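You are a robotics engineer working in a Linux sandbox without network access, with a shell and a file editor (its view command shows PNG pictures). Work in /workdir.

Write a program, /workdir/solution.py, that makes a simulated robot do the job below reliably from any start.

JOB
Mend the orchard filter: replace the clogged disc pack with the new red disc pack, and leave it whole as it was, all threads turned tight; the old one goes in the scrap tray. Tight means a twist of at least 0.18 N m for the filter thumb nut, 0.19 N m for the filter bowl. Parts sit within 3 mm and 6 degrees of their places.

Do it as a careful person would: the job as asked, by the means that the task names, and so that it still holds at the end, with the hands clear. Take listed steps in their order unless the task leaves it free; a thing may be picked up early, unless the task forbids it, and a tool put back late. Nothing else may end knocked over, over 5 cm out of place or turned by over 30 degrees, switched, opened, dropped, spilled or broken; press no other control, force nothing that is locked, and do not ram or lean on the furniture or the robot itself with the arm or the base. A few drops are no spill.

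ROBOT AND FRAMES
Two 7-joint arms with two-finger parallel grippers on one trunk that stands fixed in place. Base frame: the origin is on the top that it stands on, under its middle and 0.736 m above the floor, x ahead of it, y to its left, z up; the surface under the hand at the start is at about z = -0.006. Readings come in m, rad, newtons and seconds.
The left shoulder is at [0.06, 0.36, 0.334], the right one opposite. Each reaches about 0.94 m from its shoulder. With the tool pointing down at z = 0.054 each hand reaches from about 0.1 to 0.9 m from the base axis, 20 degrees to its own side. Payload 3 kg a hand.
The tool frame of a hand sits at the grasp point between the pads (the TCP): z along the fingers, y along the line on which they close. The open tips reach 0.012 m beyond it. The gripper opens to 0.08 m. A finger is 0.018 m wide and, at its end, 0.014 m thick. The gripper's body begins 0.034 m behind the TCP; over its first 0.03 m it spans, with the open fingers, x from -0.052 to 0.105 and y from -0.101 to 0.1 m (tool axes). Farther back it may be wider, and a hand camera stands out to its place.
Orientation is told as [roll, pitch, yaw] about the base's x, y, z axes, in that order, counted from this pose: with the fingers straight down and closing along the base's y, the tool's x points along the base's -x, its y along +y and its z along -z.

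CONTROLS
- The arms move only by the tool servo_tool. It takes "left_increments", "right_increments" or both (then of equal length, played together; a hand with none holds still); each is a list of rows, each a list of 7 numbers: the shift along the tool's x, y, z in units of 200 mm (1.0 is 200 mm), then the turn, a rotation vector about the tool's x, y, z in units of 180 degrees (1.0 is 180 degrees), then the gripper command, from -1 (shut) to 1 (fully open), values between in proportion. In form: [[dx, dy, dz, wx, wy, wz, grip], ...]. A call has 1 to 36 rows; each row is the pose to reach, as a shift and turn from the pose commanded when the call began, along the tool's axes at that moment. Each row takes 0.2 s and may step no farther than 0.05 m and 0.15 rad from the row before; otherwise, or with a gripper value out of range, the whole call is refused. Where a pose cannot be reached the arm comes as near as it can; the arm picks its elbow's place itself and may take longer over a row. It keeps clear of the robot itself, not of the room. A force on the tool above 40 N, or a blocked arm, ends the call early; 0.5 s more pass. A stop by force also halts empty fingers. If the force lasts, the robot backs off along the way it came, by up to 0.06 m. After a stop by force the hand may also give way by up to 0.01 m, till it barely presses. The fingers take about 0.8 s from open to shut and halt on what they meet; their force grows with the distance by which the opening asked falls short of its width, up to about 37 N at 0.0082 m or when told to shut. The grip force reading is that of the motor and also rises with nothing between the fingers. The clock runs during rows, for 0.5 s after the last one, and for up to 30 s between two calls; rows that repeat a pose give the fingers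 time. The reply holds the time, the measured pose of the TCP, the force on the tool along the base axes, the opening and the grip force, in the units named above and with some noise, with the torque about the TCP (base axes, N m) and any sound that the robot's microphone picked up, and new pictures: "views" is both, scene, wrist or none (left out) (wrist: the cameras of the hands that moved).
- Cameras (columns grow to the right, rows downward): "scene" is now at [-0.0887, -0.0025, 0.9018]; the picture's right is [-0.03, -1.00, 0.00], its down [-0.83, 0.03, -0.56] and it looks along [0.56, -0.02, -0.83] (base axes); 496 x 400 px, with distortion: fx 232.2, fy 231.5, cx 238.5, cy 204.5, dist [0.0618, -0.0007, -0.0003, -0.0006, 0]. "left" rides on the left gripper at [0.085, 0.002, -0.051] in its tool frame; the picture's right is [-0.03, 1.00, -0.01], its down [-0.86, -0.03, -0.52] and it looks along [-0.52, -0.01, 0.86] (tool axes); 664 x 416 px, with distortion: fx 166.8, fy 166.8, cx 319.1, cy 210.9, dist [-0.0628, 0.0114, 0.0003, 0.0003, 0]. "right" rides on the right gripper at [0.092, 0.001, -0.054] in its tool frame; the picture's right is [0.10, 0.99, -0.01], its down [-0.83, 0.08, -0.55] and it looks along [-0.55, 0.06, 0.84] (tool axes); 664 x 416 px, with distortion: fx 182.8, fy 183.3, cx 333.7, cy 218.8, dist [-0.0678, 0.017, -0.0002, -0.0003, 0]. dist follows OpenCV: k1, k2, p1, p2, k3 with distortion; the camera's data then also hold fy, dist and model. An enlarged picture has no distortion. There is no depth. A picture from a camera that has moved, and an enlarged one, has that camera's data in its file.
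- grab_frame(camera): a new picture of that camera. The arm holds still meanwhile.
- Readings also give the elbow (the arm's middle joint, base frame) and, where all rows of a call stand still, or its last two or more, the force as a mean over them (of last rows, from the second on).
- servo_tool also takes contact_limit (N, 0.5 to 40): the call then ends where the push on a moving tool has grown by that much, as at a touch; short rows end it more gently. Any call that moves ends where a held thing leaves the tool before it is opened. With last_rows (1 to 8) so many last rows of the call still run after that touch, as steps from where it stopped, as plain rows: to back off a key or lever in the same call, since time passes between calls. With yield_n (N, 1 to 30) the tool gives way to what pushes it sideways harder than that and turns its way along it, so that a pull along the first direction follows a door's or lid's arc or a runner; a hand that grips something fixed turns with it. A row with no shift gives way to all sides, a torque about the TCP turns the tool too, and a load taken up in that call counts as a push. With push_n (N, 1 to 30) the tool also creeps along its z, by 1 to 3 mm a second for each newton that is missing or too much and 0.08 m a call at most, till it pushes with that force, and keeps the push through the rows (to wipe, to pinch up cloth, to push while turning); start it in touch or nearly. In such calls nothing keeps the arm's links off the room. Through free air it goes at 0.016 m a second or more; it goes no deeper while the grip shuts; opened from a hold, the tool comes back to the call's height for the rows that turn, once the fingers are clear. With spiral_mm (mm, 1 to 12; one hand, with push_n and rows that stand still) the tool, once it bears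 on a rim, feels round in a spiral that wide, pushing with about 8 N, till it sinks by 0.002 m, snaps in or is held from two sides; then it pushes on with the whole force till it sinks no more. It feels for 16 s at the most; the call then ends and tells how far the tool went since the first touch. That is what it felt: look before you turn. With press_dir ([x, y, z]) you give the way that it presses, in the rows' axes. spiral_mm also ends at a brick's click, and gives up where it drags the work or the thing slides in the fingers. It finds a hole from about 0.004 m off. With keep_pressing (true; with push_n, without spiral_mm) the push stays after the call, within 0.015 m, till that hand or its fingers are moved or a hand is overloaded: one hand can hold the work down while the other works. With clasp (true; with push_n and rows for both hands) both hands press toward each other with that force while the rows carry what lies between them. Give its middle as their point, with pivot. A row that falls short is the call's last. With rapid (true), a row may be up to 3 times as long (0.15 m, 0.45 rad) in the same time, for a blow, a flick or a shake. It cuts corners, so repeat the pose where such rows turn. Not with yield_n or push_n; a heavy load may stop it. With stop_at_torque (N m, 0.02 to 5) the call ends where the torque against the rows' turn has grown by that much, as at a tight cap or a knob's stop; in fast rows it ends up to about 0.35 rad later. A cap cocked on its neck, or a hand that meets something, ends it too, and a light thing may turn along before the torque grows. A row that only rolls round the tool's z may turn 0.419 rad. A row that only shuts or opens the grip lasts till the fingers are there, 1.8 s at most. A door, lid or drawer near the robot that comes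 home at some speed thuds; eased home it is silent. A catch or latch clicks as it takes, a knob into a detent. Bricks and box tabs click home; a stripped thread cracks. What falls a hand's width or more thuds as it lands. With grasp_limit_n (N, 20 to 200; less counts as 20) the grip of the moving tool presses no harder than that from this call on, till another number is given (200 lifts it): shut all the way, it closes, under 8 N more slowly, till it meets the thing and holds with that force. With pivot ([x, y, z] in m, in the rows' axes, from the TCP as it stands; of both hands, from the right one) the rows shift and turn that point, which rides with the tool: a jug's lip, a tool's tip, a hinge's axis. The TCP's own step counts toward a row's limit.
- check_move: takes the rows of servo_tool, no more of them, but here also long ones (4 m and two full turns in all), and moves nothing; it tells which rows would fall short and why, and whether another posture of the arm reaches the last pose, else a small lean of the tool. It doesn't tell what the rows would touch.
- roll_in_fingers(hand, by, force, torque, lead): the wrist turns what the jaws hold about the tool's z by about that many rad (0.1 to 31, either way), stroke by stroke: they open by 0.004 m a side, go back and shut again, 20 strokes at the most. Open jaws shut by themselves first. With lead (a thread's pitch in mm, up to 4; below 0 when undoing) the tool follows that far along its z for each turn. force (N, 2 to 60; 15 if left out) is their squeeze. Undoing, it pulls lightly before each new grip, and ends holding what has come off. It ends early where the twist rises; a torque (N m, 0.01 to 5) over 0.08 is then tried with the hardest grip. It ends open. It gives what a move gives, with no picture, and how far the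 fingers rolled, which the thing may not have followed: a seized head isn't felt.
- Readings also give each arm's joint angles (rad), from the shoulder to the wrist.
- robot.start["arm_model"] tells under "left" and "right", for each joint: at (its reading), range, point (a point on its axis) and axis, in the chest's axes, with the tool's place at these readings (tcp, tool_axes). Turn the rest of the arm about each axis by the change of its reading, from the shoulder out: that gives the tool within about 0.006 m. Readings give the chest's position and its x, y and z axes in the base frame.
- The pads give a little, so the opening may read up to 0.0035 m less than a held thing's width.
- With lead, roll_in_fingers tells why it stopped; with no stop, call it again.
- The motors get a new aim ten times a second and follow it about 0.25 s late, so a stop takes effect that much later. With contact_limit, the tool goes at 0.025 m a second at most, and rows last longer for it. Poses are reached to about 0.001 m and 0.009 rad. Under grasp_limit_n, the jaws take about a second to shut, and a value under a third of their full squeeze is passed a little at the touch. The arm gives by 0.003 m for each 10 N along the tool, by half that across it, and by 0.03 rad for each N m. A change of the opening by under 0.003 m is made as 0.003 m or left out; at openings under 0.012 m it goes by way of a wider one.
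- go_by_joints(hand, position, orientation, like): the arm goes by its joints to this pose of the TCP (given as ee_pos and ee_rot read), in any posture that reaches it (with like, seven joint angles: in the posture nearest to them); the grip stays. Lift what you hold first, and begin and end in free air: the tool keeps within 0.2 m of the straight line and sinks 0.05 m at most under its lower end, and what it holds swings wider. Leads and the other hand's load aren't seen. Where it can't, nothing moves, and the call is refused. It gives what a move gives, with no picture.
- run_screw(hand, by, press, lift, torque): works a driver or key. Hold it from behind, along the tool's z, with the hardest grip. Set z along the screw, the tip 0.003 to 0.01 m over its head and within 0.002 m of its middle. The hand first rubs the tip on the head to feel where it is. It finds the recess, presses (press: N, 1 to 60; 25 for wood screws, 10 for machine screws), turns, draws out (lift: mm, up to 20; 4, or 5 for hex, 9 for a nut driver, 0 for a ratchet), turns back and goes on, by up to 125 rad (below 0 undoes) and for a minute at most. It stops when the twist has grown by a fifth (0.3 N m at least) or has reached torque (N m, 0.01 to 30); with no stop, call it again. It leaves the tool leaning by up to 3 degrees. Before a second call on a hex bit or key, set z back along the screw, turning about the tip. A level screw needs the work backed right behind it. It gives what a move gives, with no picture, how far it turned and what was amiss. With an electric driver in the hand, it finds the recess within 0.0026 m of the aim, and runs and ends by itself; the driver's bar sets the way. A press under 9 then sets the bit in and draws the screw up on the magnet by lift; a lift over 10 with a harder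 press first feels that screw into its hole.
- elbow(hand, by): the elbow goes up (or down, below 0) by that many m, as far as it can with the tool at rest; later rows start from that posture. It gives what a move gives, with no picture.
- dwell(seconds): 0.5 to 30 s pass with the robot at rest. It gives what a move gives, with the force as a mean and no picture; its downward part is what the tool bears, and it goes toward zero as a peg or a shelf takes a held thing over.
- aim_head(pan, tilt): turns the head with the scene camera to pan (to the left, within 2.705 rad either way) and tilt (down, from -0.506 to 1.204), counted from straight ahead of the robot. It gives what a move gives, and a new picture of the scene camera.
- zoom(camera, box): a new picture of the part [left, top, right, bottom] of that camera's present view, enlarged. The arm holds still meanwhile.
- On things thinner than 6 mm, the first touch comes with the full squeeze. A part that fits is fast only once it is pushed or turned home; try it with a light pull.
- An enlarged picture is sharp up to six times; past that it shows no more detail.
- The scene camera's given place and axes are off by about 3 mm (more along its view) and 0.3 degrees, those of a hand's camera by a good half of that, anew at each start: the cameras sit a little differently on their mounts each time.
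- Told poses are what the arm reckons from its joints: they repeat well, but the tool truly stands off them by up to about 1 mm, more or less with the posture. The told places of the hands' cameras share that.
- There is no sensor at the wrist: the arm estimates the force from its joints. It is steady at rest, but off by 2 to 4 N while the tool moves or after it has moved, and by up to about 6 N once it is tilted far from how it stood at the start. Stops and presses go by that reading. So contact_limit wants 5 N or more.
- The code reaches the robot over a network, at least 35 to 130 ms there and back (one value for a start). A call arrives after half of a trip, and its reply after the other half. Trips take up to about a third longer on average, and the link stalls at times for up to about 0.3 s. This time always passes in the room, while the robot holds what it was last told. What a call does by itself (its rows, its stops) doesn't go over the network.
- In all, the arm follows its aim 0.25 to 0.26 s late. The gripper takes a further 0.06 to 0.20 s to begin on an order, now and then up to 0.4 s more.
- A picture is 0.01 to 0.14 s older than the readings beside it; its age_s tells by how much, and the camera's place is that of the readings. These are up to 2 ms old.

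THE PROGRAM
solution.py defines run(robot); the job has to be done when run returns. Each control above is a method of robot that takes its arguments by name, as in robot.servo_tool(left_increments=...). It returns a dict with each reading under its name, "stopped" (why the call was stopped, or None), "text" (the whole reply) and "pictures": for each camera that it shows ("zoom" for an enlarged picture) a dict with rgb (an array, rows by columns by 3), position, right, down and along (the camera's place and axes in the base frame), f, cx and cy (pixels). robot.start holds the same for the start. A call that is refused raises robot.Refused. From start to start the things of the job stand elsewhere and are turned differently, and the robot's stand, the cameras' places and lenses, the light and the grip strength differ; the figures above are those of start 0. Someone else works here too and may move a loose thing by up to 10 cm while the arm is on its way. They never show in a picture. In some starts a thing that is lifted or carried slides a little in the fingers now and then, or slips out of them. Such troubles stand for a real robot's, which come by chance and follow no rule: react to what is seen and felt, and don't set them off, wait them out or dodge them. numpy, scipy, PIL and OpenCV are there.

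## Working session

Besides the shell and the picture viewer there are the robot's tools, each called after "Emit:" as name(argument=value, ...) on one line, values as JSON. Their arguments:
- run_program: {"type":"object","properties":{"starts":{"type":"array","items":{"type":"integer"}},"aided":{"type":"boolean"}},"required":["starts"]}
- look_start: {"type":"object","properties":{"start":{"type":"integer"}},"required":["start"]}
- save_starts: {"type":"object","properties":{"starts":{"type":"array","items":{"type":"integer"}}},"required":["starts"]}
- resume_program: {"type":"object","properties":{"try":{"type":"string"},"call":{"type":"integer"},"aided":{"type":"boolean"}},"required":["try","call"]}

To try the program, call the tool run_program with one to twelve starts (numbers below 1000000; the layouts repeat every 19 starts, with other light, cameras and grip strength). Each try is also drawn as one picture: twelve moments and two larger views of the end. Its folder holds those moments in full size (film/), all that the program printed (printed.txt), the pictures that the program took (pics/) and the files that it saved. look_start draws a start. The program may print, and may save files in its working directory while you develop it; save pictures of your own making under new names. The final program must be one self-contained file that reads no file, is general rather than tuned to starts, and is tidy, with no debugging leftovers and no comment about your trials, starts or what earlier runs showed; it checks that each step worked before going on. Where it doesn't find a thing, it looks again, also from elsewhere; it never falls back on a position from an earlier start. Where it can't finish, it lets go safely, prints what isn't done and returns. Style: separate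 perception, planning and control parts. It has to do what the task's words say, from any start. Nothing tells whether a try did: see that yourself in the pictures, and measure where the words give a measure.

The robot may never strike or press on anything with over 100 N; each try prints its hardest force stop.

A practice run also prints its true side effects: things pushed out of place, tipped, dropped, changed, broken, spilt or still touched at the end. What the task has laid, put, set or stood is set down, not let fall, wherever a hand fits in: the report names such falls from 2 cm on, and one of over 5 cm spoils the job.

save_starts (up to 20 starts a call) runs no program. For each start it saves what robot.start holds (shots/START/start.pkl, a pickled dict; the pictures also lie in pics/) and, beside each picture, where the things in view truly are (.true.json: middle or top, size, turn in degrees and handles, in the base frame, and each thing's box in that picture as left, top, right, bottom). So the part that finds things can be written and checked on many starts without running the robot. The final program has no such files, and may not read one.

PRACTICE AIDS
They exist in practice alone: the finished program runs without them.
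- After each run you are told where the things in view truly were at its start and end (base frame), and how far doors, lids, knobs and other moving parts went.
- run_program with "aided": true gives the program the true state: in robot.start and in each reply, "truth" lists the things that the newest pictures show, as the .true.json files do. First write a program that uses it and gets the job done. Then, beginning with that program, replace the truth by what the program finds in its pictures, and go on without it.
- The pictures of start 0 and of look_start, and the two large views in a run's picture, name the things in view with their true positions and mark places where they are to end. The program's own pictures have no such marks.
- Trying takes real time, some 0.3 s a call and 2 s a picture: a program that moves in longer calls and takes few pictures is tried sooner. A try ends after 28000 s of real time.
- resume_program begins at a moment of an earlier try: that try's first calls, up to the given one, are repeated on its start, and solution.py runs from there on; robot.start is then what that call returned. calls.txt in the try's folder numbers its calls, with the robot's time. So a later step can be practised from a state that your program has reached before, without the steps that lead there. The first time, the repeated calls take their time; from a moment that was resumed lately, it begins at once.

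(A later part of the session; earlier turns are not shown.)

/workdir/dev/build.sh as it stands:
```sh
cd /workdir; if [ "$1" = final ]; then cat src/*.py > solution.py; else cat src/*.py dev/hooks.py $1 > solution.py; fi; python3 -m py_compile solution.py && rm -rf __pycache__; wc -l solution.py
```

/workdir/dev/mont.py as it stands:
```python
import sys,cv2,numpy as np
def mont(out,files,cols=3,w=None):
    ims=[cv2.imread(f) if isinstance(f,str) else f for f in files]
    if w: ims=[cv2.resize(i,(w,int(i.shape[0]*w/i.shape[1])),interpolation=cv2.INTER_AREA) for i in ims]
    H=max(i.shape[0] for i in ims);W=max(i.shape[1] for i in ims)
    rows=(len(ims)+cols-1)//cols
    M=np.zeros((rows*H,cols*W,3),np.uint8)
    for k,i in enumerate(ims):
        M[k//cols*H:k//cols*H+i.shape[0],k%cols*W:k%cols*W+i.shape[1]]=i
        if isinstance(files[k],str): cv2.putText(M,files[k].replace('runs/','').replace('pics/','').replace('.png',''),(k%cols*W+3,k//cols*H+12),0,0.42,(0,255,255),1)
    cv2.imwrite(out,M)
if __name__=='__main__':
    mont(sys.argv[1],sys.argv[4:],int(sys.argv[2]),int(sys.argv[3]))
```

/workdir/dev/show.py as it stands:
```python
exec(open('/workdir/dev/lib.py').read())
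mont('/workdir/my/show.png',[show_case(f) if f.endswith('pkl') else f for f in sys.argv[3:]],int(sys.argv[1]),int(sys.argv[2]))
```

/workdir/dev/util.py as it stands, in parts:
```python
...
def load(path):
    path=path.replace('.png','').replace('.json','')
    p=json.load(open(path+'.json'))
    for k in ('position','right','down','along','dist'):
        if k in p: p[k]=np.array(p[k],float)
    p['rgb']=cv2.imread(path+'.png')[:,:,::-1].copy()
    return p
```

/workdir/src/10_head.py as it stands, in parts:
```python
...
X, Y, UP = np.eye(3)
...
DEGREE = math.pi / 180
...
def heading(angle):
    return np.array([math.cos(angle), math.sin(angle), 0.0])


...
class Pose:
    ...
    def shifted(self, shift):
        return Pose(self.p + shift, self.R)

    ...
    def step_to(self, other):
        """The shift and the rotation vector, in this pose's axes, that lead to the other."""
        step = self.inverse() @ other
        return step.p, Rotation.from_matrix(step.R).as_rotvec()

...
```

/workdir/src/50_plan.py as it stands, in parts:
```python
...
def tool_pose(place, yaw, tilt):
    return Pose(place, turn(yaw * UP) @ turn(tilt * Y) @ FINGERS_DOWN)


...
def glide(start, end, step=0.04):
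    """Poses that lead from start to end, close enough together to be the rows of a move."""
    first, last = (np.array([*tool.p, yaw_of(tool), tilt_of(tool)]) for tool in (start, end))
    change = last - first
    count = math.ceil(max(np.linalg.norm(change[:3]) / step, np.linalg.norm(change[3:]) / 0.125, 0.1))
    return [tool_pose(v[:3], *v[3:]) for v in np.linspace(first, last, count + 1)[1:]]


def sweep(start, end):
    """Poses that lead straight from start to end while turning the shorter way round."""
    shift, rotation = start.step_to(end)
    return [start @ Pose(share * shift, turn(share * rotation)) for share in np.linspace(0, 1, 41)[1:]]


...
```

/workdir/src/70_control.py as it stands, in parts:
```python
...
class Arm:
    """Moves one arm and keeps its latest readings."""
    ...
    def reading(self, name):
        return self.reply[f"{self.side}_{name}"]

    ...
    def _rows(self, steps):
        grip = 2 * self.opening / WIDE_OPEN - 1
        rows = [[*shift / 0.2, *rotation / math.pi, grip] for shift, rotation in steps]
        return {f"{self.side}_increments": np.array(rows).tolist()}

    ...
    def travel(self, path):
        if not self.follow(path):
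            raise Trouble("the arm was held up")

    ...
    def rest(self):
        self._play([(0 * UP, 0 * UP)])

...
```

Emit:
run_program(starts=[3,15,0,5], aided=true)

```text
start 3: the program ran to its end; ended at 341 s after 253 calls; force stops 0; side effects: none; picture: runs/018_start3/film.png
truly, at the start (base frame, m): filter head middle [0.317, -0.025, 0.07], turned 134.0 degrees; red disc pack middle [0.471, -0.182, 0.003], turned 134.0 degrees; yellow disc pack middle [0.317, -0.025, 0.093], turned 134.0 degrees; blue disc pack middle [0.317, -0.025, 0.115], turned 134.0 degrees; filter collar middle [0.317, -0.025, 0.131], turned 134.0 degrees; filter thumb nut middle [0.317, -0.025, 0.145], turned -74.0 degrees; filter bowl middle [0.317, -0.025, 0.117], turned 134.0 degrees; clogged disc pack middle [0.317, -0.025, 0.071], turned 134.0 degrees; filter scrap top [0.177, 0.25, -0.004], turned 125.0 degrees; filter spares board middle [0.556, -0.139, 0.001], turned 148.0 degrees
truly, at the end (base frame, m): filter head middle [0.317, -0.025, 0.07], turned 134.0 degrees; red disc pack middle [0.471, -0.182, 0.003], turned 134.0 degrees; filter collar middle [0.38, 0.16, -0.003], turned -106.0 degrees; filter bowl middle [0.721, -0.28, 0.061], turned -91.0 degrees; clogged disc pack middle [0.194, 0.226, 0.007], turned 44.0 degrees; filter scrap top [0.177, 0.25, -0.004], turned 125.0 degrees; scrap tray middle [0.177, 0.25, 0.007], turned 125.0 degrees; orchard filter leaflet middle [0.197, -0.221, 0.124], turned 132.0 degrees
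Trying again, since the arm has no room to get there.
The filter is not mended: could not put the clogged pack in the tray, since the arm was held up.
The hand is not clear, since the arm was held up.

start 15: the program ran to its end; ended at 450 s after 348 calls; force stops 0; side effects: none; picture: runs/018_start15/film.png
truly, at the start (base frame, m): filter head middle [0.406, 0.083, 0.075], turned 162.0 degrees; red disc pack middle [0.534, -0.085, 0.015], turned 133.0 degrees; yellow disc pack middle [0.406, 0.083, 0.097], turned 162.0 degrees; blue disc pack middle [0.406, 0.083, 0.119], turned 162.0 degrees; filter collar middle [0.406, 0.083, 0.135], turned 162.0 degrees; filter thumb nut middle [0.406, 0.083, 0.15], turned 82.0 degrees; filter bowl middle [0.406, 0.083, 0.122], turned 162.0 degrees; clogged disc pack middle [0.406, 0.083, 0.075], turned 162.0 degrees; filter scrap top [0.149, 0.143, 0.0], turned 128.0 degrees; filter spares board middle [0.569, -0.088, 0.005], turned -162.0 degrees; orchard filter leaflet middle [0.26, -0.235, 0.129], turned 133.0 degrees
truly, at the end (base frame, m): filter head middle [0.406, 0.083, 0.075], turned 162.0 degrees; red disc pack middle [0.534, -0.085, 0.015], turned 133.0 degrees; yellow disc pack middle [0.32, -0.079, 0.007], turned 56.0 degrees; blue disc pack middle [0.421, -0.04, 0.007], turned -154.0 degrees; filter collar middle [0.28, 0.22, 0.001], turned -153.0 degrees; filter thumb nut middle [0.56, 0.04, 0.004], turned -149.0 degrees; filter bowl middle [0.759, -0.219, 0.066], turned -35.0 degrees; clogged disc pack middle [0.13, 0.163, 0.011], turned 33.0 degrees; filter scrap top [0.149, 0.144, 0.0], turned 128.0 degrees; scrap tray middle [0.149, 0.144, 0.011], turned 128.0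 degrees
Trying again, since the clogged pack does not lie in the tray.
Trying again, since the clogged disc pack found no footing.
Trying again, since the clogged pack does not lie in the tray.
Trying again, since something is in the way of the fingers at the clogged disc pack.
Trying again, since the arm has no room to get there.
The filter is not mended: could not put the clogged pack in the tray, since the arm has no room to get there.
Trying again, since the arm has no room to get there.
The hand is not clear, since the arm was held up.

start 0: the program ran to its end; ended at 490 s after 319 calls; force stops 0; side effects: none; picture: runs/018_start0/film.png
truly, at the start (base frame, m): filter head middle [0.483, -0.097, 0.073], turned 63.0 degrees; red disc pack middle [0.483, -0.333, 0.013], turned 76.0 degrees; yellow disc pack middle [0.483, -0.097, 0.095], turned 63.0 degrees; blue disc pack middle [0.483, -0.097, 0.117], turned 63.0 degrees; filter collar middle [0.483, -0.097, 0.133], turned 63.0 degrees; filter thumb nut middle [0.483, -0.097, 0.149], turned 52.0 degrees; filter bowl middle [0.483, -0.097, 0.12], turned 63.0 degrees; clogged disc pack middle [0.483, -0.097, 0.073], turned 63.0 degrees; filter scrap top [0.532, 0.11, -0.002], turned 92.0 degrees; filter spares board middle [0.538, -0.293, 0.003], turned 39.0 degrees
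truly, at the end (base frame, m): filter head middle [0.483, -0.097, 0.073], turned 63.0 degrees; red disc pack middle [0.483, -0.333, 0.013], turned 76.0 degrees; yellow disc pack middle [0.519, -0.479, 0.005], turned -43.0 degrees; blue disc pack middle [0.419, 0.04, 0.005], turned -162.0 degrees; filter collar middle [0.619, -0.16, -0.001], turned 77.0 degrees; filter thumb nut middle [0.62, -0.06, 0.002], turned -111.0 degrees; filter bowl middle [0.32, 0.28, 0.064], turned -56.0 degrees; clogged disc pack middle [0.52, 0.1, 0.009], turned 106.0 degrees; filter scrap top [0.528, 0.109, -0.002], turned 92.0 degrees; orange t-shirt middle [0.201, -0.621, 0.03], its own corners (two of the hem, then the upper outer ends) [[0.271, -0.623, 0.002], [0.213, -0.622, 0.002], [0.174, -0.524, 0.001], [0.254, -0.712, 0.001]], the middle of its top edge [0.097, -0.603, 0.002], 22% lying open
Trying again, since the clogged pack does not lie in the tray.
Trying again, since the arm has no room to get there.
Trying again, since the clogged disc pack found no footing.
Trying again, since the clogged pack does not lie in the tray.
Trying again, since the arm has no room to get there.
The filter is not mended: could not put the clogged pack in the tray, since the arm has no room to get there.

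start 5: the program ran to its end; ended at 473 s after 317 calls; force stops 0; side effects: none; picture: runs/018_start5/film.png
truly, at the start (base frame, m): filter head middle [0.564, -0.106, 0.076], turned 100.0 degrees; red disc pack middle [0.602, -0.323, 0.017], turned 100.0 degrees; yellow disc pack middle [0.564, -0.106, 0.099], turned 100.0 degrees; blue disc pack middle [0.564, -0.106, 0.121], turned 100.0 degrees; filter collar middle [0.564, -0.106, 0.137], turned 100.0 degrees; filter thumb nut middle [0.564, -0.106, 0.152], turned -41.0 degrees; filter bowl middle [0.564, -0.106, 0.126], turned 84.0 degrees; clogged disc pack middle [0.564, -0.106, 0.077], turned 100.0 degrees; filter scrap top [0.489, 0.185, 0.002], turned 99.0 degrees; filter spares board middle [0.58, -0.386, 0.007], turned 72.0 degrees; scrap tray middle [0.489, 0.185, 0.013], turned 99.0 degrees
truly, at the end (base frame, m): filter head middle [0.564, -0.106, 0.076], turned 100.0 degrees; red disc pack middle [0.602, -0.323, 0.017], turned 100.0 degrees; yellow disc pack middle [0.46, -0.32, 0.009], turned -19.0 degrees; blue disc pack middle [0.46, 0.06, 0.009], turned 175.0 degrees; filter collar middle [0.66, -0.239, 0.003], turned 175.0 degrees; filter thumb nut middle [0.56, 0.081, 0.006], turned 61.0 degrees; filter bowl middle [0.219, 0.222, 0.067], turned 42.0 degrees; clogged disc pack middle [0.479, 0.16, 0.013], turned -157.0 degrees; filter scrap top [0.484, 0.182, 0.002], turned 99.0 degrees; orange t-shirt middle [0.306, -0.606, 0.035], its own corners (two of the hem, then the upper outer ends) [[0.372, -0.593, 0.005], [0.318, -0.606, 0.005], [0.257, -0.518, 0.005], [0.373, -0.672, 0.005]], the middle of its top edge [0.203, -0.613, 0.006], 21% lying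 open; small wash basket middle [0.301, -0.597, 0.031], turned 100.0 degrees
Trying again, since the clogged pack does not lie in the tray.
Trying again, since the arm has no room to get there.
Trying again, since the arm has no room to get there.
Trying again, since the arm has no room to get there.
Trying again, since the arm has no room to get there.
The filter is not mended: could not put the clogged pack in the tray, since the arm has no room to get there.
```

```bash
cd /workdir && grep -A32 -m1 "discard" runs/018_start5/dev.log | cut -c1-170; echo; grep -A70 -m1 "discard" runs/018_start3/dev.log | cut -c1-250 | awk '!/check:/ || c++<3' | head -42
```

```text
[146 248] discard
[146 248] take_off clogged disc pack
[149 254]    at [ 563. -107.   85.] yaw 120 tilt 42 gaps [25. 25. 15. 15.] q [ 0.5  0.3  0.2  2.1 -0.9  1.1 -0.8]
[151 255]    find_upright clogged disc pack [0.93] off [ 0.2 -0.6  0.4] lean 0.0 ERR [-0.4 -2.   0.2] lean 0.0/0 0.1s
[162 272]    find_held clogged disc pack [0.81] hold [-4.9  0.2  5.1] tilt 42.1 (was [-4.4 -0.6  5.6] 42.0) ERR [ 0.1 -1.9  0.1] lean 0.2/0 0.1s
[164 276]    at [471. 181.  22.] yaw 180 tilt 42 gaps [  2.  -2. -14. -27.] q [ 0.7  0.7  0.3  1.8 -1.5  0.8 -1. ]
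[165 279]     servo_tool stopped in row 15 (right hand): TOUCH z 20.2 F [-0.7  0.2 -0.7] Tz 0.12 w 0.0406
[169 283]    at [423. 192. 113.] yaw 165 tilt 30 gaps [86. 66. 31. 12.] q [ 0.7  0.7  0.4  1.8 -1.1  0.9 -1.1]
[171 284]    find_loose clogged disc pack [0.89] off [ 0.6 -0.4 -0.2] lean 0.0 ERR [ 1.2 -2.  -0.1] lean 0.0/0 0.7s
[171 284] survey
[174 293]    at [ 400. -600.  420.] yaw 0 tilt 0 gaps [170. 170. 170. 170.] q [-0.3 -0.5 -0.3  2.3 -0.1  1.3 -0.5]
[175 293] TROUBLE the clogged pack does not lie in the tray
[176 296] discard
[176 296] pick_up clogged disc pack
[180 305]    at [424. 192. 117.] yaw 165 tilt 30 gaps [89. 64. 29. 10.] q [ 0.7  0.7  0.5  1.8 -1.1  0.9 -1.1]
[182 306]    find_loose clogged disc pack [0.88] off [0.1 0.1 0.4] lean 0.0 ERR [ 1.3 -1.9  0.4] lean 0.0/0 0.7s
[184 311]    at [472. 179.  21.] yaw 45 tilt 0 gaps [30. 30. 30. 30.] q [ 0.6  0.8  0.3  1.7 -0.3  0.8  0.3]
[186 312]    find_loose clogged disc pack [0.82] off [-0.6  0.5 -0.2] lean 0.0 ERR [ 0.7 -1.4  0.2] lean 0.0/0 0.8s
[193 322]    find_held clogged disc pack [0.77] hold [-0.5  0.   7.8] tilt -0.1 (was [-0.1  0.   7.8] 0.1) ERR [ 0.3 -1.2  0.4] lean 0.3/0 0.1s
[195 323]    find_held clogged disc pack [0.79] hold [-0.5  0.1  7.8] tilt -0.1 (was [-0.5  0.   7.8] -0.1) ERR [ 0.3 -1.2  0.4] lean 0.3/0 0.1s
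[195 323] TROUBLE the arm has no room to get there
[195 323] park clogged disc pack
[197 324]    find_held clogged disc pack [0.78] hold [-0.5  0.1  7.8] tilt -0.1 (was [-0.5  0.1  7.8] -0.1) ERR [ 0.3 -1.2  0.4] lean 0.3/0 0.1s
[199 326]    at [480. 159.  17.] yaw 60 tilt -0 gaps [36. 36. 36. 36.] q [ 0.6  0.8  0.4  1.7 -0.4  0.7  0.1]
[200 328]     servo_tool stopped in row 9 (right hand): TOUCH z 20.7 F [-0.4 -0.3  0.2] Tz 0.17 w 0.0413
[203 332] discard
[203 332] pick_up clogged disc pack
[206 337]    at [432. 172. 116.] yaw 165 tilt 30 gaps [84. 64. 29. 11.] q [ 0.6  0.6  0.5  1.9 -1.1  0.9 -1.1]
[208 337]    find_loose clogged disc pack [0.89] off [-2.  -0.8  0. ] lean 0.0 ERR [ 0.  -2.1 -0.1] lean 0.0/0 0.7s
[210 343]    at [478. 158.  21.] yaw 45 tilt 0 gaps [30. 30. 30. 30.] q [ 0.6  0.7  0.3  1.7 -0.3  0.7  0.3]
[212 344]    find_loose clogged disc pack [0.81] off [ 0.   0.6 -0. ] lean 0.0 ERR [ 0.  -1.5 -0.1] lean 0.0/0 0.8s
[219 354]    find_held clogged disc pack [0.71] hold [-0.2  0.   8. ] tilt -0.1 (was [-0.   0.1  8.2] 0.2) ERR [ 0.1 -1.1  0.6] lean 0.3/0 0.1s
[221 354]    find_held clogged disc pack [0.73] hold [-0.2  0.   8. ] tilt -0.0 (was [-0.2  0.   8. ] -0.1) ERR [ 0.1 -1.1  0.6] lean 0.3/0 0.1s

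[157 272] discard
[157 272] take_off clogged disc pack
[160 277]    at [317. -25.  79.] yaw 105 tilt 42 gaps [25. 25. 15. 15.] q [ 0.9  0.2  0.2  2.3 -0.5  1.3 -0.4]
[162 278]    find_upright clogged disc pack [0.95] off [0.  0.1 0. ] lean 0.0 ERR [-0.1 -0.3 -0. ] lean 0.0/0 0.1s
[173 295]    find_held clogged disc pack [0.81] hold [-5.5 -0.   5.7] tilt 42.3 (was [-5.3  0.3  5.2] 42.2) ERR [-0.5 -0.5  0.2] lean 0.1/0 0.1s
[174 295]    check:  row 20 (row 20: the arm would meet the other arm; short by 0.005 m and 0.035 rad; another posture of the arm reaches the 
[175 295]    check:  row 15, 16, 17, 18, 19 (row 15: the arm would meet the other arm; short by 0.018 m and 5.376 rad; another posture of the 
[176 295]    check:  row 18, 19, 20, 21, 22, 23, 24, 25 (row 18: the arm would meet the other arm; short by 0.022 m and 0.14 rad; another post
[176 295] TROUBLE the arm has no room to get there
[176 295] park clogged disc pack
[178 296]    find_held clogged disc pack [0.8] hold [-5.6 -0.1  5.7] tilt 42.4 (was [-5.5 -0.   5.7] 42.3) ERR [-0.5 -0.5  0.1] lean 0.3/0 0.1s
[180 301]    at [280. 160.  11.] yaw 0 tilt 42 gaps [ 13.   3. -13. -27.] q [0.9 0.7 0.1 1.8 0.6 1.2 0.6]
[181 304]     servo_tool stopped in row 11 (right hand): TOUCH z 10.5 F [0.8 0.9 1.2] Tz -0.05 w 0.0411
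[184 307] discard
[184 307] pick_up clogged disc pack
[187 310]    at [328. 173. 103.] yaw 15 tilt 30 gaps [110. 110. 110. 110.] q [1.  0.7 0.  1.7 0.3 1.2 0.6]
[189 311]    find_loose clogged disc pack [0.81] off [ 0.2  0.2 -0.1] lean 0.0 ERR [ 0.2  0.4 -0.5] lean 0.0/0 0.7s
[191 316]    at [280. 160.  10.] yaw 105 tilt 0 gaps [ 9.  9.  9. -1.] q [ 1.   0.5  0.2  2.1 -0.2  0.5 -0.5]
[193 316]    find_loose clogged disc pack [0.81] off [-0.2  0.1  0.3] lean 0.0 ERR [ 0.   0.5 -0.2] lean 0.0/0 0.9s
[203 328]    find_held clogged disc pack [0.7] hold [ 0.1 -0.   8.2] tilt 0.2 (was [-0.3 -0.3  8.2] 0.1) ERR [0.2 0.1 0.5] lean 0.1/0 0.1s
[205 329]    find_held clogged disc pack [0.71] hold [0.1 0.  8.2] tilt 0.2 (was [ 0.1 -0.   8.2] 0.2) ERR [0.2 0.2 0.5] lean 0.1/0 0.1s
[210 331]    at [193. 226.  14.] yaw 120 tilt 0 gaps [   6.    5.    5. -221.] q [ 1.1  0.6  0.2  2.  -0.2  0.6 -0.6]
[211 334]     servo_tool stopped in row 13 (right hand): TOUCH z 14.9 F [ 0.1 -0.8  0.4] Tz 0.03 w 0.04
[232 336] TROUBLE the arm has no room to get there
[250 336] TROUBLE the arm has no room to get there
[251 340]     servo_tool right hand out of reach, approached as far as the arm can: row 2 (row 2: the arm would meet the other arm; short by 0.017 m and 0.0 rad) z 81.6 F [-0.4 -1.1 -2.1] Tz -0.07 w 0.0561
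[251 340] finish
[252 340] TROUBLE the arm has no room to get there
[253 341]     servo_tool right hand out of reach, approached as far as the arm can: row 1 (row 1: the arm would meet the other arm; short by 0.017 m and 0.0 rad) z 81.4 F [-0.4 -1.3 -2.2] Tz -0.07 w 0.0561
```

```bash
cd /workdir && grep -h "find_pads" runs/01[68]_start5/dev.log runs/01[68]_start3/dev.log; for r in 016 018; do grep -h "find_upright" runs/${r}_start5/dev.log | head -7 | cut -c1-130; done; python3 - <<'E'
import json,glob
for s in range(19):
    f=glob.glob(f'/workdir/shots/{s}/**/*scene*.true.json',recursive=True)
    t=json.load(open(f[0])); t=t['things'] if isinstance(t,dict) else t
    print(s,[(o['name'][7:12],o.get('centre') or o.get('top')) for o in t if o['name'] in('filter scrap','filter head')],end='; ')
E
python3 dev/show.py 2 600 runs/018_start5/f175_overview.pkl $(ls runs/018_start15/f*overview.pkl | sed -n 3p)
```

```text
[11 18]    find_pads  [0.94] [-0.8  0.1 -1.9] 0.0s
[11 22]    find_pads  [0.94] [-0.8  0.1 -1.9] 0.1s
[11 19]    find_pads  [0.94] [-0.9  0.5  0.2] 0.1s
[11 22]    find_pads  [0.96] [-0.9  0.5  0.3] 0.1s
[13 19]    find_upright bowl [0.98] off [-9.2 -2.6  0.5] lean 0.0 ERR [-0.5 -1.2  0. ] lean 0.0/0 0.1s
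[21 32]    find_upright bowl [0.91] off [-0.4  0.2 -0. ] lean 0.0 ERR [-0.9 -1.1 -0. ] lean 0.0/0 0.1s
[54 94]    find_upright thumb nut [1.0] off [ 0.4 -0.2 -0.9] lean 0.0 ERR [-0.5 -1.2 -0.4] lean 0.0/0 0.1s
[102 179]    find_upright collar [0.99] off [-0.4 -0.2 -2.5] lean 0.0 ERR [-0.9 -1.4  0. ] lean 0.0/0 0.1s
[124 208]    find_upright blue disc pack [0.95] off [-0.8  0.5 -0.2] lean 0.0 ERR [-0.3 -0.8 -0.1] lean 0.0/0 0.1s
[144 235]    find_upright yellow disc pack [0.99] off [-0.  -0.6  0.3] lean 0.0 ERR [-0.5 -1.8  0.3] lean 0.0/0 0.1s
[164 268]    find_upright clogged disc pack [0.93] off [-0.1 -0.7  0. ] lean 0.0 ERR [-0.7 -2.   0. ] lean 0.0/0 0.1s
[16 26]    find_upright bowl [0.91] off [-9.6 -2.3 -4.3] lean 0.0 ERR [-0.8 -1.1 -0.3] lean 0.0/0 0.2s
[24 39]    find_upright bowl [0.91] off [-0.3 -0.3 -4.3] lean 0.0 ERR [-1.1 -1.4 -0.1] lean 0.0/0 0.1s
[52 94]    find_upright thumb nut [0.99] off [ 0.5 -0.  -4.9] lean 0.0 ERR [-0.6 -1.4 -0.1] lean 0.0/0 0.1s
[92 167]    find_upright collar [0.98] off [-0.6  0.  -2.5] lean 0.0 ERR [-0.2 -1.3 -0.2] lean 0.0/0 0.1s
[114 197]    find_upright blue disc pack [0.96] off [-0.6 -0.   0.1] lean 0.0 ERR [-0.1 -1.4 -0.1] lean 0.0/0 0.1s
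[131 222]    find_upright yellow disc pack [0.99] off [-0.1 -0.5  0.5] lean 0.0 ERR [-0.7 -1.9  0.3] lean 0.0/0 0.1s
[151 255]    find_upright clogged disc pack [0.93] off [ 0.2 -0.6  0.4] lean 0.0 ERR [-0.4 -2.   0.2] lean 0.0/0 0.1s
0 [('head', [0.483, -0.097, 0.073]), ('scrap', [0.532, 0.11, -0.002])]; 1 [('head', [0.49, -0.037, 0.078]), ('scrap', [0.405, 0.178, 0.003])]; 2 [('head', [0.519, -0.046, 0.077]), ('scrap', [0.485, 0.227, 0.003])]; 3 [('head', [0.317, -0.025, 0.07]), ('scrap', [0.177, 0.25, -0.004])]; 4 [('head', [0.592, -0.045, 0.071]), ('scrap', [0.461, 0.184, -0.003])]; 5 [('head', [0.564, -0.106, 0.076]), ('scrap', [0.489, 0.185, 0.002])]; 6 [('head', [0.401, -0.093, 0.071]), ('scrap', [0.395, 0.149, -0.003])]; 7 [('head', [0.501, -0.052, 0.07]), ('scrap', [0.499, 0.159, -0.005])]; 8 [('head', [0.477, -0.162, 0.069]), ('scrap', [0.507, 0.128, -0.005])]; 9 [('head', [0.472, 0.09, 0.078]), ('scrap', [0.193, 0.159, 0.004])]; 10 [('head', [0.455, -0.114, 0.074]), ('scrap', [0.492, 0.155, 0.0])]; 11 [('head', [0.556, 0.053, 0.069]), ('scrap', [0.423, 0.282, -0.005])]; 12 [('head', [0.328, -0.057, 0.076]), ('scrap', [0.194, 0.13, 0.002])]; 13 [('head', [0.411, -0.013, 0.076]), ('scrap', [0.292, 0.162, 0.002])]; 14 [('head', [0.476, -0.082, 0.074]), ('scrap', [0.421, 0.192, 0.0])]; 15 [('head', [0.406, 0.083, 0.075]), ('scrap', [0.149, 0.143, 0.0])]; 16 [('head', [0.415, -0.022, 0.077]), ('scrap', [0.195, 0.214, 0.002])]; 17 [('head', [0.437, -0.033, 0.068]), ('scrap', [0.427, 0.191, -0.006])]; 18 [('head', [0.521, -0.073, 0.075]), ('scrap', [0.394, 0.211, 0.0])]; 
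```

View /workdir/my/show.png

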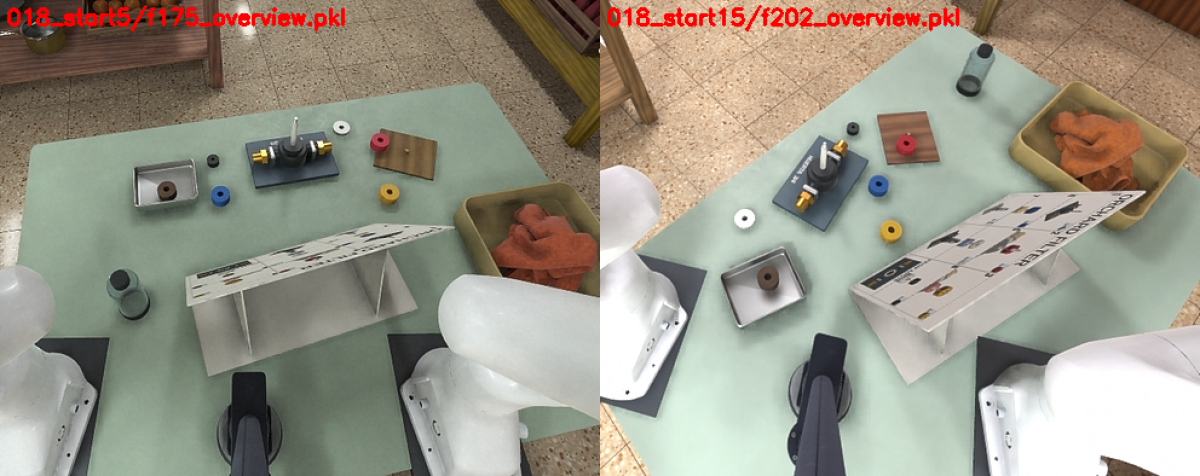

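```bash
cd /workdir && cat > dev/x_idle.py <<'E'

import re
def run(robot):
    r=robot; a=Arm(r,'right'); l=Arm(r,'left')
    t=robot.start['truth']; t=t['things'] if isinstance(t,dict) else t
    c=np.array([o.get('top') or o.get('centre') for o in t if o['name']=='filter scrap'][0])
    a.rest(); a.travel(glide(a.aim,tool_pose([0.35,0.05,0.40],1.5,0)))
    l.rest()
    for b,rad,z in ((100,0.5,0.45),(135,0.45,0.5),(160,0.42,0.55)):
        l.travel(sweep(l.aim,tool_pose(np.array([0.06,0.36,z])+rad*heading(b*DEGREE),b*DEGREE,0)))
        print('idle',b,np.array(l.reading('joint angles')))
        for tilt in (0,42):
            out=[]
            for yaw in (30,60,90,120,150):
                p=c+[0.01,-0.015,0]
                low=tool_pose(p+0.02*UP,yaw*DEGREE,tilt*DEGREE)
                path=[low.shifted(np.array([0.1,-0.1,0.08])),low.shifted(0.08*UP)]+[low.shifted(h*UP) for h in np.arange(0,0.31,0.03)]
                x=r.check_move(**a._rows(a.aim.step_to(q) for q in path)).get('right hand would fall short')
                out.append(f'{yaw}:'+('ok' if not x else re.match(r'\D*(\d+)',str(x)).group(1)+('o' if 'other arm' in str(x) else 'x')))
            print('  tilt',tilt,*out)
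        if b==100:
            cv2.imwrite('behind.png',r.aim_head(pan=2.3,tilt=0.6)['pictures']['scene']['rgb'][:,:,::-1])
E
sh dev/build.sh dev/x_idle.py
```

```text
1484 solution.py
```

Emit:
run_program(starts=[3,15,16,0], aided=true)

```text
start 3: the program ran to its end; ended at 37 s after 40 calls; force stops 0; side effects: none; picture: runs/019_start3/film.png
truly, at the start (base frame, m): filter head middle [0.317, -0.025, 0.07], turned 134.0 degrees; red disc pack middle [0.471, -0.182, 0.003], turned 134.0 degrees; yellow disc pack middle [0.317, -0.025, 0.093], turned 134.0 degrees; blue disc pack middle [0.317, -0.025, 0.115], turned 134.0 degrees; filter collar middle [0.317, -0.025, 0.131], turned 134.0 degrees; filter thumb nut middle [0.317, -0.025, 0.145], turned -74.0 degrees; filter bowl middle [0.317, -0.025, 0.117], turned 134.0 degrees; clogged disc pack middle [0.317, -0.025, 0.071], turned 134.0 degrees; filter scrap top [0.177, 0.25, -0.004], turned 125.0 degrees; filter spares board middle [0.556, -0.139, 0.001], turned 148.0 degrees
truly, at the end (base frame, m): filter head middle [0.317, -0.025, 0.07], turned 134.0 degrees; red disc pack middle [0.471, -0.182, 0.003], turned 134.0 degrees; filter collar middle [0.317, -0.025, 0.131], turned 134.0 degrees; filter bowl middle [0.317, -0.025, 0.117], turned 134.0 degrees; filter scrap top [0.177, 0.25, -0.004], turned 125.0 degrees; orchard filter leaflet middle [0.197, -0.221, 0.124], turned 132.0 degrees
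idle 100 [-0.7 -0.4 -0.9  2.  -0.3  1.4  0.2]
  tilt 0 30:2x 60:2x 90:2o 120:2o 150:2o
  tilt 42 30:2x 60:2o 90:2o 120:2o 150:1o
idle 135 [-1.1 -0.7 -0.9  2.  -0.5  1.6  0.5]
  tilt 0 30:2x 60:2x 90:2o 120:2o 150:2o
  tilt 42 30:2o 60:2o 90:2o 120:1o 150:2x
idle 160 [-1.4 -0.8 -0.8  1.9 -0.6  1.8  0.6]
  tilt 0 30:2x 60:2x 90:2o 120:2o 150:2o
  tilt 42 30:2o 60:2o 90:2o 120:1o 150:2o

start 15: the program ran to its end; ended at 38 s after 40 calls; force stops 0; side effects: none; picture: runs/019_start15/film.png
truly, at the start (base frame, m): filter head middle [0.406, 0.083, 0.075], turned 162.0 degrees; red disc pack middle [0.534, -0.085, 0.015], turned 133.0 degrees; yellow disc pack middle [0.406, 0.083, 0.097], turned 162.0 degrees; blue disc pack middle [0.406, 0.083, 0.119], turned 162.0 degrees; filter collar middle [0.406, 0.083, 0.135], turned 162.0 degrees; filter thumb nut middle [0.406, 0.083, 0.15], turned 82.0 degrees; filter bowl middle [0.406, 0.083, 0.122], turned 162.0 degrees; clogged disc pack middle [0.406, 0.083, 0.075], turned 162.0 degrees; filter scrap top [0.149, 0.143, 0.0], turned 128.0 degrees; filter spares board middle [0.569, -0.088, 0.005], turned -162.0 degrees; orchard filter leaflet middle [0.26, -0.235, 0.129], turned 133.0 degrees
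truly, at the end (base frame, m): filter head middle [0.406, 0.083, 0.075], turned 162.0 degrees; red disc pack middle [0.534, -0.085, 0.015], turned 133.0 degrees; yellow disc pack middle [0.406, 0.083, 0.097], turned 162.0 degrees; blue disc pack middle [0.406, 0.083, 0.119], turned 162.0 degrees; filter collar middle [0.406, 0.083, 0.135], turned 162.0 degrees; filter thumb nut middle [0.406, 0.083, 0.15], turned 82.0 degrees; filter bowl middle [0.406, 0.083, 0.122], turned 162.0 degrees; clogged disc pack middle [0.406, 0.083, 0.075], turned 162.0 degrees; filter scrap top [0.149, 0.143, 0.0], turned 128.0 degrees; orchard filter leaflet middle [0.26, -0.235, 0.129], turned 133.0 degrees
idle 100 [-0.9 -0.3 -0.7  2.  -0.2  1.4  0.1]
  tilt 0 30:ok 60:ok 90:ok 120:ok 150:ok
  tilt 42 30:12o 60:10o 90:2o 120:2o 150:10o
idle 135 [-1.3 -0.6 -0.8  2.  -0.4  1.6  0.3]
  tilt 0 30:ok 60:ok 90:ok 120:ok 150:ok
  tilt 42 30:ok 60:ok 90:2o 120:2o 150:9o
idle 160 [-1.6 -0.7 -0.8  1.9 -0.5  1.8  0.5]
  tilt 0 30:13o 60:ok 90:ok 120:ok 150:ok
  tilt 42 30:ok 60:13o 90:2o 120:2o 150:9o

start 16: the program ran to its end; ended at 38 s after 40 calls; force stops 0; side effects: none; picture: runs/019_start16/film.png
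truly, at the start (base frame, m): filter head middle [0.415, -0.022, 0.077], turned 124.0 degrees; red disc pack middle [0.614, -0.109, 0.016], turned 155.0 degrees; yellow disc pack middle [0.415, -0.022, 0.099], turned 124.0 degrees; blue disc pack middle [0.415, -0.022, 0.121], turned 124.0 degrees; filter collar middle [0.415, -0.022, 0.137], turned 124.0 degrees; filter thumb nut middle [0.415, -0.022, 0.151], turned -138.0 degrees; filter bowl middle [0.415, -0.022, 0.124], turned 124.0 degrees; clogged disc pack middle [0.415, -0.022, 0.077], turned 124.0 degrees; filter scrap top [0.195, 0.214, 0.002], turned 160.0 degrees; filter spares board middle [0.603, -0.187, 0.007], turned 92.0 degrees; orange t-shirt middle [0.555, -0.532, 0.036], its own corners (two of the hem, then the upper outer ends) [[0.599, -0.481, 0.006], [0.564, -0.525, 0.006], [0.462, -0.493, 0.005], [0.649, -0.543, 0.005]], the middle of its top edge [0.478, -0.602, 0.006], 21% lying open; small wash basket middle [0.545, -0.528, 0.031], turned 138.0 degrees
truly, at the end (base frame, m): filter head middle [0.415, -0.022, 0.077], turned 124.0 degrees; red disc pack middle [0.614, -0.109, 0.016], turned 155.0 degrees; yellow disc pack middle [0.415, -0.022, 0.099], turned 124.0 degrees; blue disc pack middle [0.415, -0.022, 0.121], turned 124.0 degrees; filter collar middle [0.415, -0.022, 0.137], turned 124.0 degrees; filter thumb nut middle [0.415, -0.022, 0.151], turned -138.0 degrees; filter bowl middle [0.415, -0.022, 0.124], turned 124.0 degrees; clogged disc pack middle [0.415, -0.022, 0.077], turned 124.0 degrees; filter scrap top [0.195, 0.214, 0.002], turned 160.0 degrees; orchard filter leaflet middle [0.239, -0.211, 0.131], turned 139.0 degrees
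idle 100 [-0.5 -0.5 -1.   2.  -0.4  1.4  0.3]
  tilt 0 30:9o 60:9o 90:11o 120:ok 150:ok
  tilt 42 30:ok 60:3x 90:2o 120:2o 150:2o
idle 135 [-1.  -0.8 -0.9  2.  -0.6  1.7  0.5]
  tilt 0 30:8o 60:9o 90:ok 120:ok 150:ok
  tilt 42 30:11o 60:2o 90:2o 120:2o 150:2o
idle 160 [-1.3 -0.9 -0.8  1.9 -0.6  1.9  0.6]
  tilt 0 30:9o 60:10o 90:ok 120:ok 150:ok
  tilt 42 30:11o 60:2o 90:2o 120:2o 150:2o

start 0: the program ran to its end; ended at 37 s after 40 calls; force stops 0; side effects: none; picture: runs/019_start0/film.png
truly, at the start (base frame, m): filter head middle [0.483, -0.097, 0.073], turned 63.0 degrees; red disc pack middle [0.483, -0.333, 0.013], turned 76.0 degrees; yellow disc pack middle [0.483, -0.097, 0.095], turned 63.0 degrees; blue disc pack middle [0.483, -0.097, 0.117], turned 63.0 degrees; filter collar middle [0.483, -0.097, 0.133], turned 63.0 degrees; filter thumb nut middle [0.483, -0.097, 0.149], turned 52.0 degrees; filter bowl middle [0.483, -0.097, 0.12], turned 63.0 degrees; clogged disc pack middle [0.483, -0.097, 0.073], turned 63.0 degrees; filter scrap top [0.532, 0.11, -0.002], turned 92.0 degrees; filter spares board middle [0.538, -0.293, 0.003], turned 39.0 degrees
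truly, at the end (base frame, m): filter head middle [0.483, -0.097, 0.073], turned 63.0 degrees; red disc pack middle [0.483, -0.333, 0.013], turned 76.0 degrees; yellow disc pack middle [0.483, -0.097, 0.095], turned 63.0 degrees; blue disc pack middle [0.483, -0.097, 0.117], turned 63.0 degrees; filter collar middle [0.483, -0.097, 0.133], turned 63.0 degrees; filter thumb nut middle [0.483, -0.097, 0.149], turned 52.0 degrees; filter bowl middle [0.483, -0.097, 0.12], turned 63.0 degrees; clogged disc pack middle [0.483, -0.097, 0.073], turned 63.0 degrees; filter scrap top [0.532, 0.11, -0.002], turned 92.0 degrees; orchard filter leaflet middle [0.222, 0.004, 0.127], turned 97.0 degrees; scrap tray middle [0.532, 0.11, 0.009], turned 92.0 degrees
idle 100 [-0.4 -0.5 -1.1  2.  -0.5  1.5  0.4]
  tilt 0 30:ok 60:ok 90:ok 120:ok 150:ok
  tilt 42 30:1x 60:1x 90:ok 120:ok 150:ok
idle 135 [-1.  -0.8 -0.9  2.  -0.6  1.7  0.5]
  tilt 0 30:ok 60:ok 90:ok 120:ok 150:ok
  tilt 42 30:1x 60:1x 90:ok 120:ok 150:ok
idle 160 [-1.3 -0.9 -0.8  1.9 -0.7  1.9  0.6]
  tilt 0 30:ok 60:ok 90:ok 120:ok 150:ok
  tilt 42 30:1x 60:1x 90:ok 120:ok 150:ok
```

```bash
cd /workdir && python3 dev/mont.py my/behind.png 3 400 runs/019_start3/behind.png runs/019_start15/behind.png runs/019_start0/behind.png
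```

```text
(no output)
```

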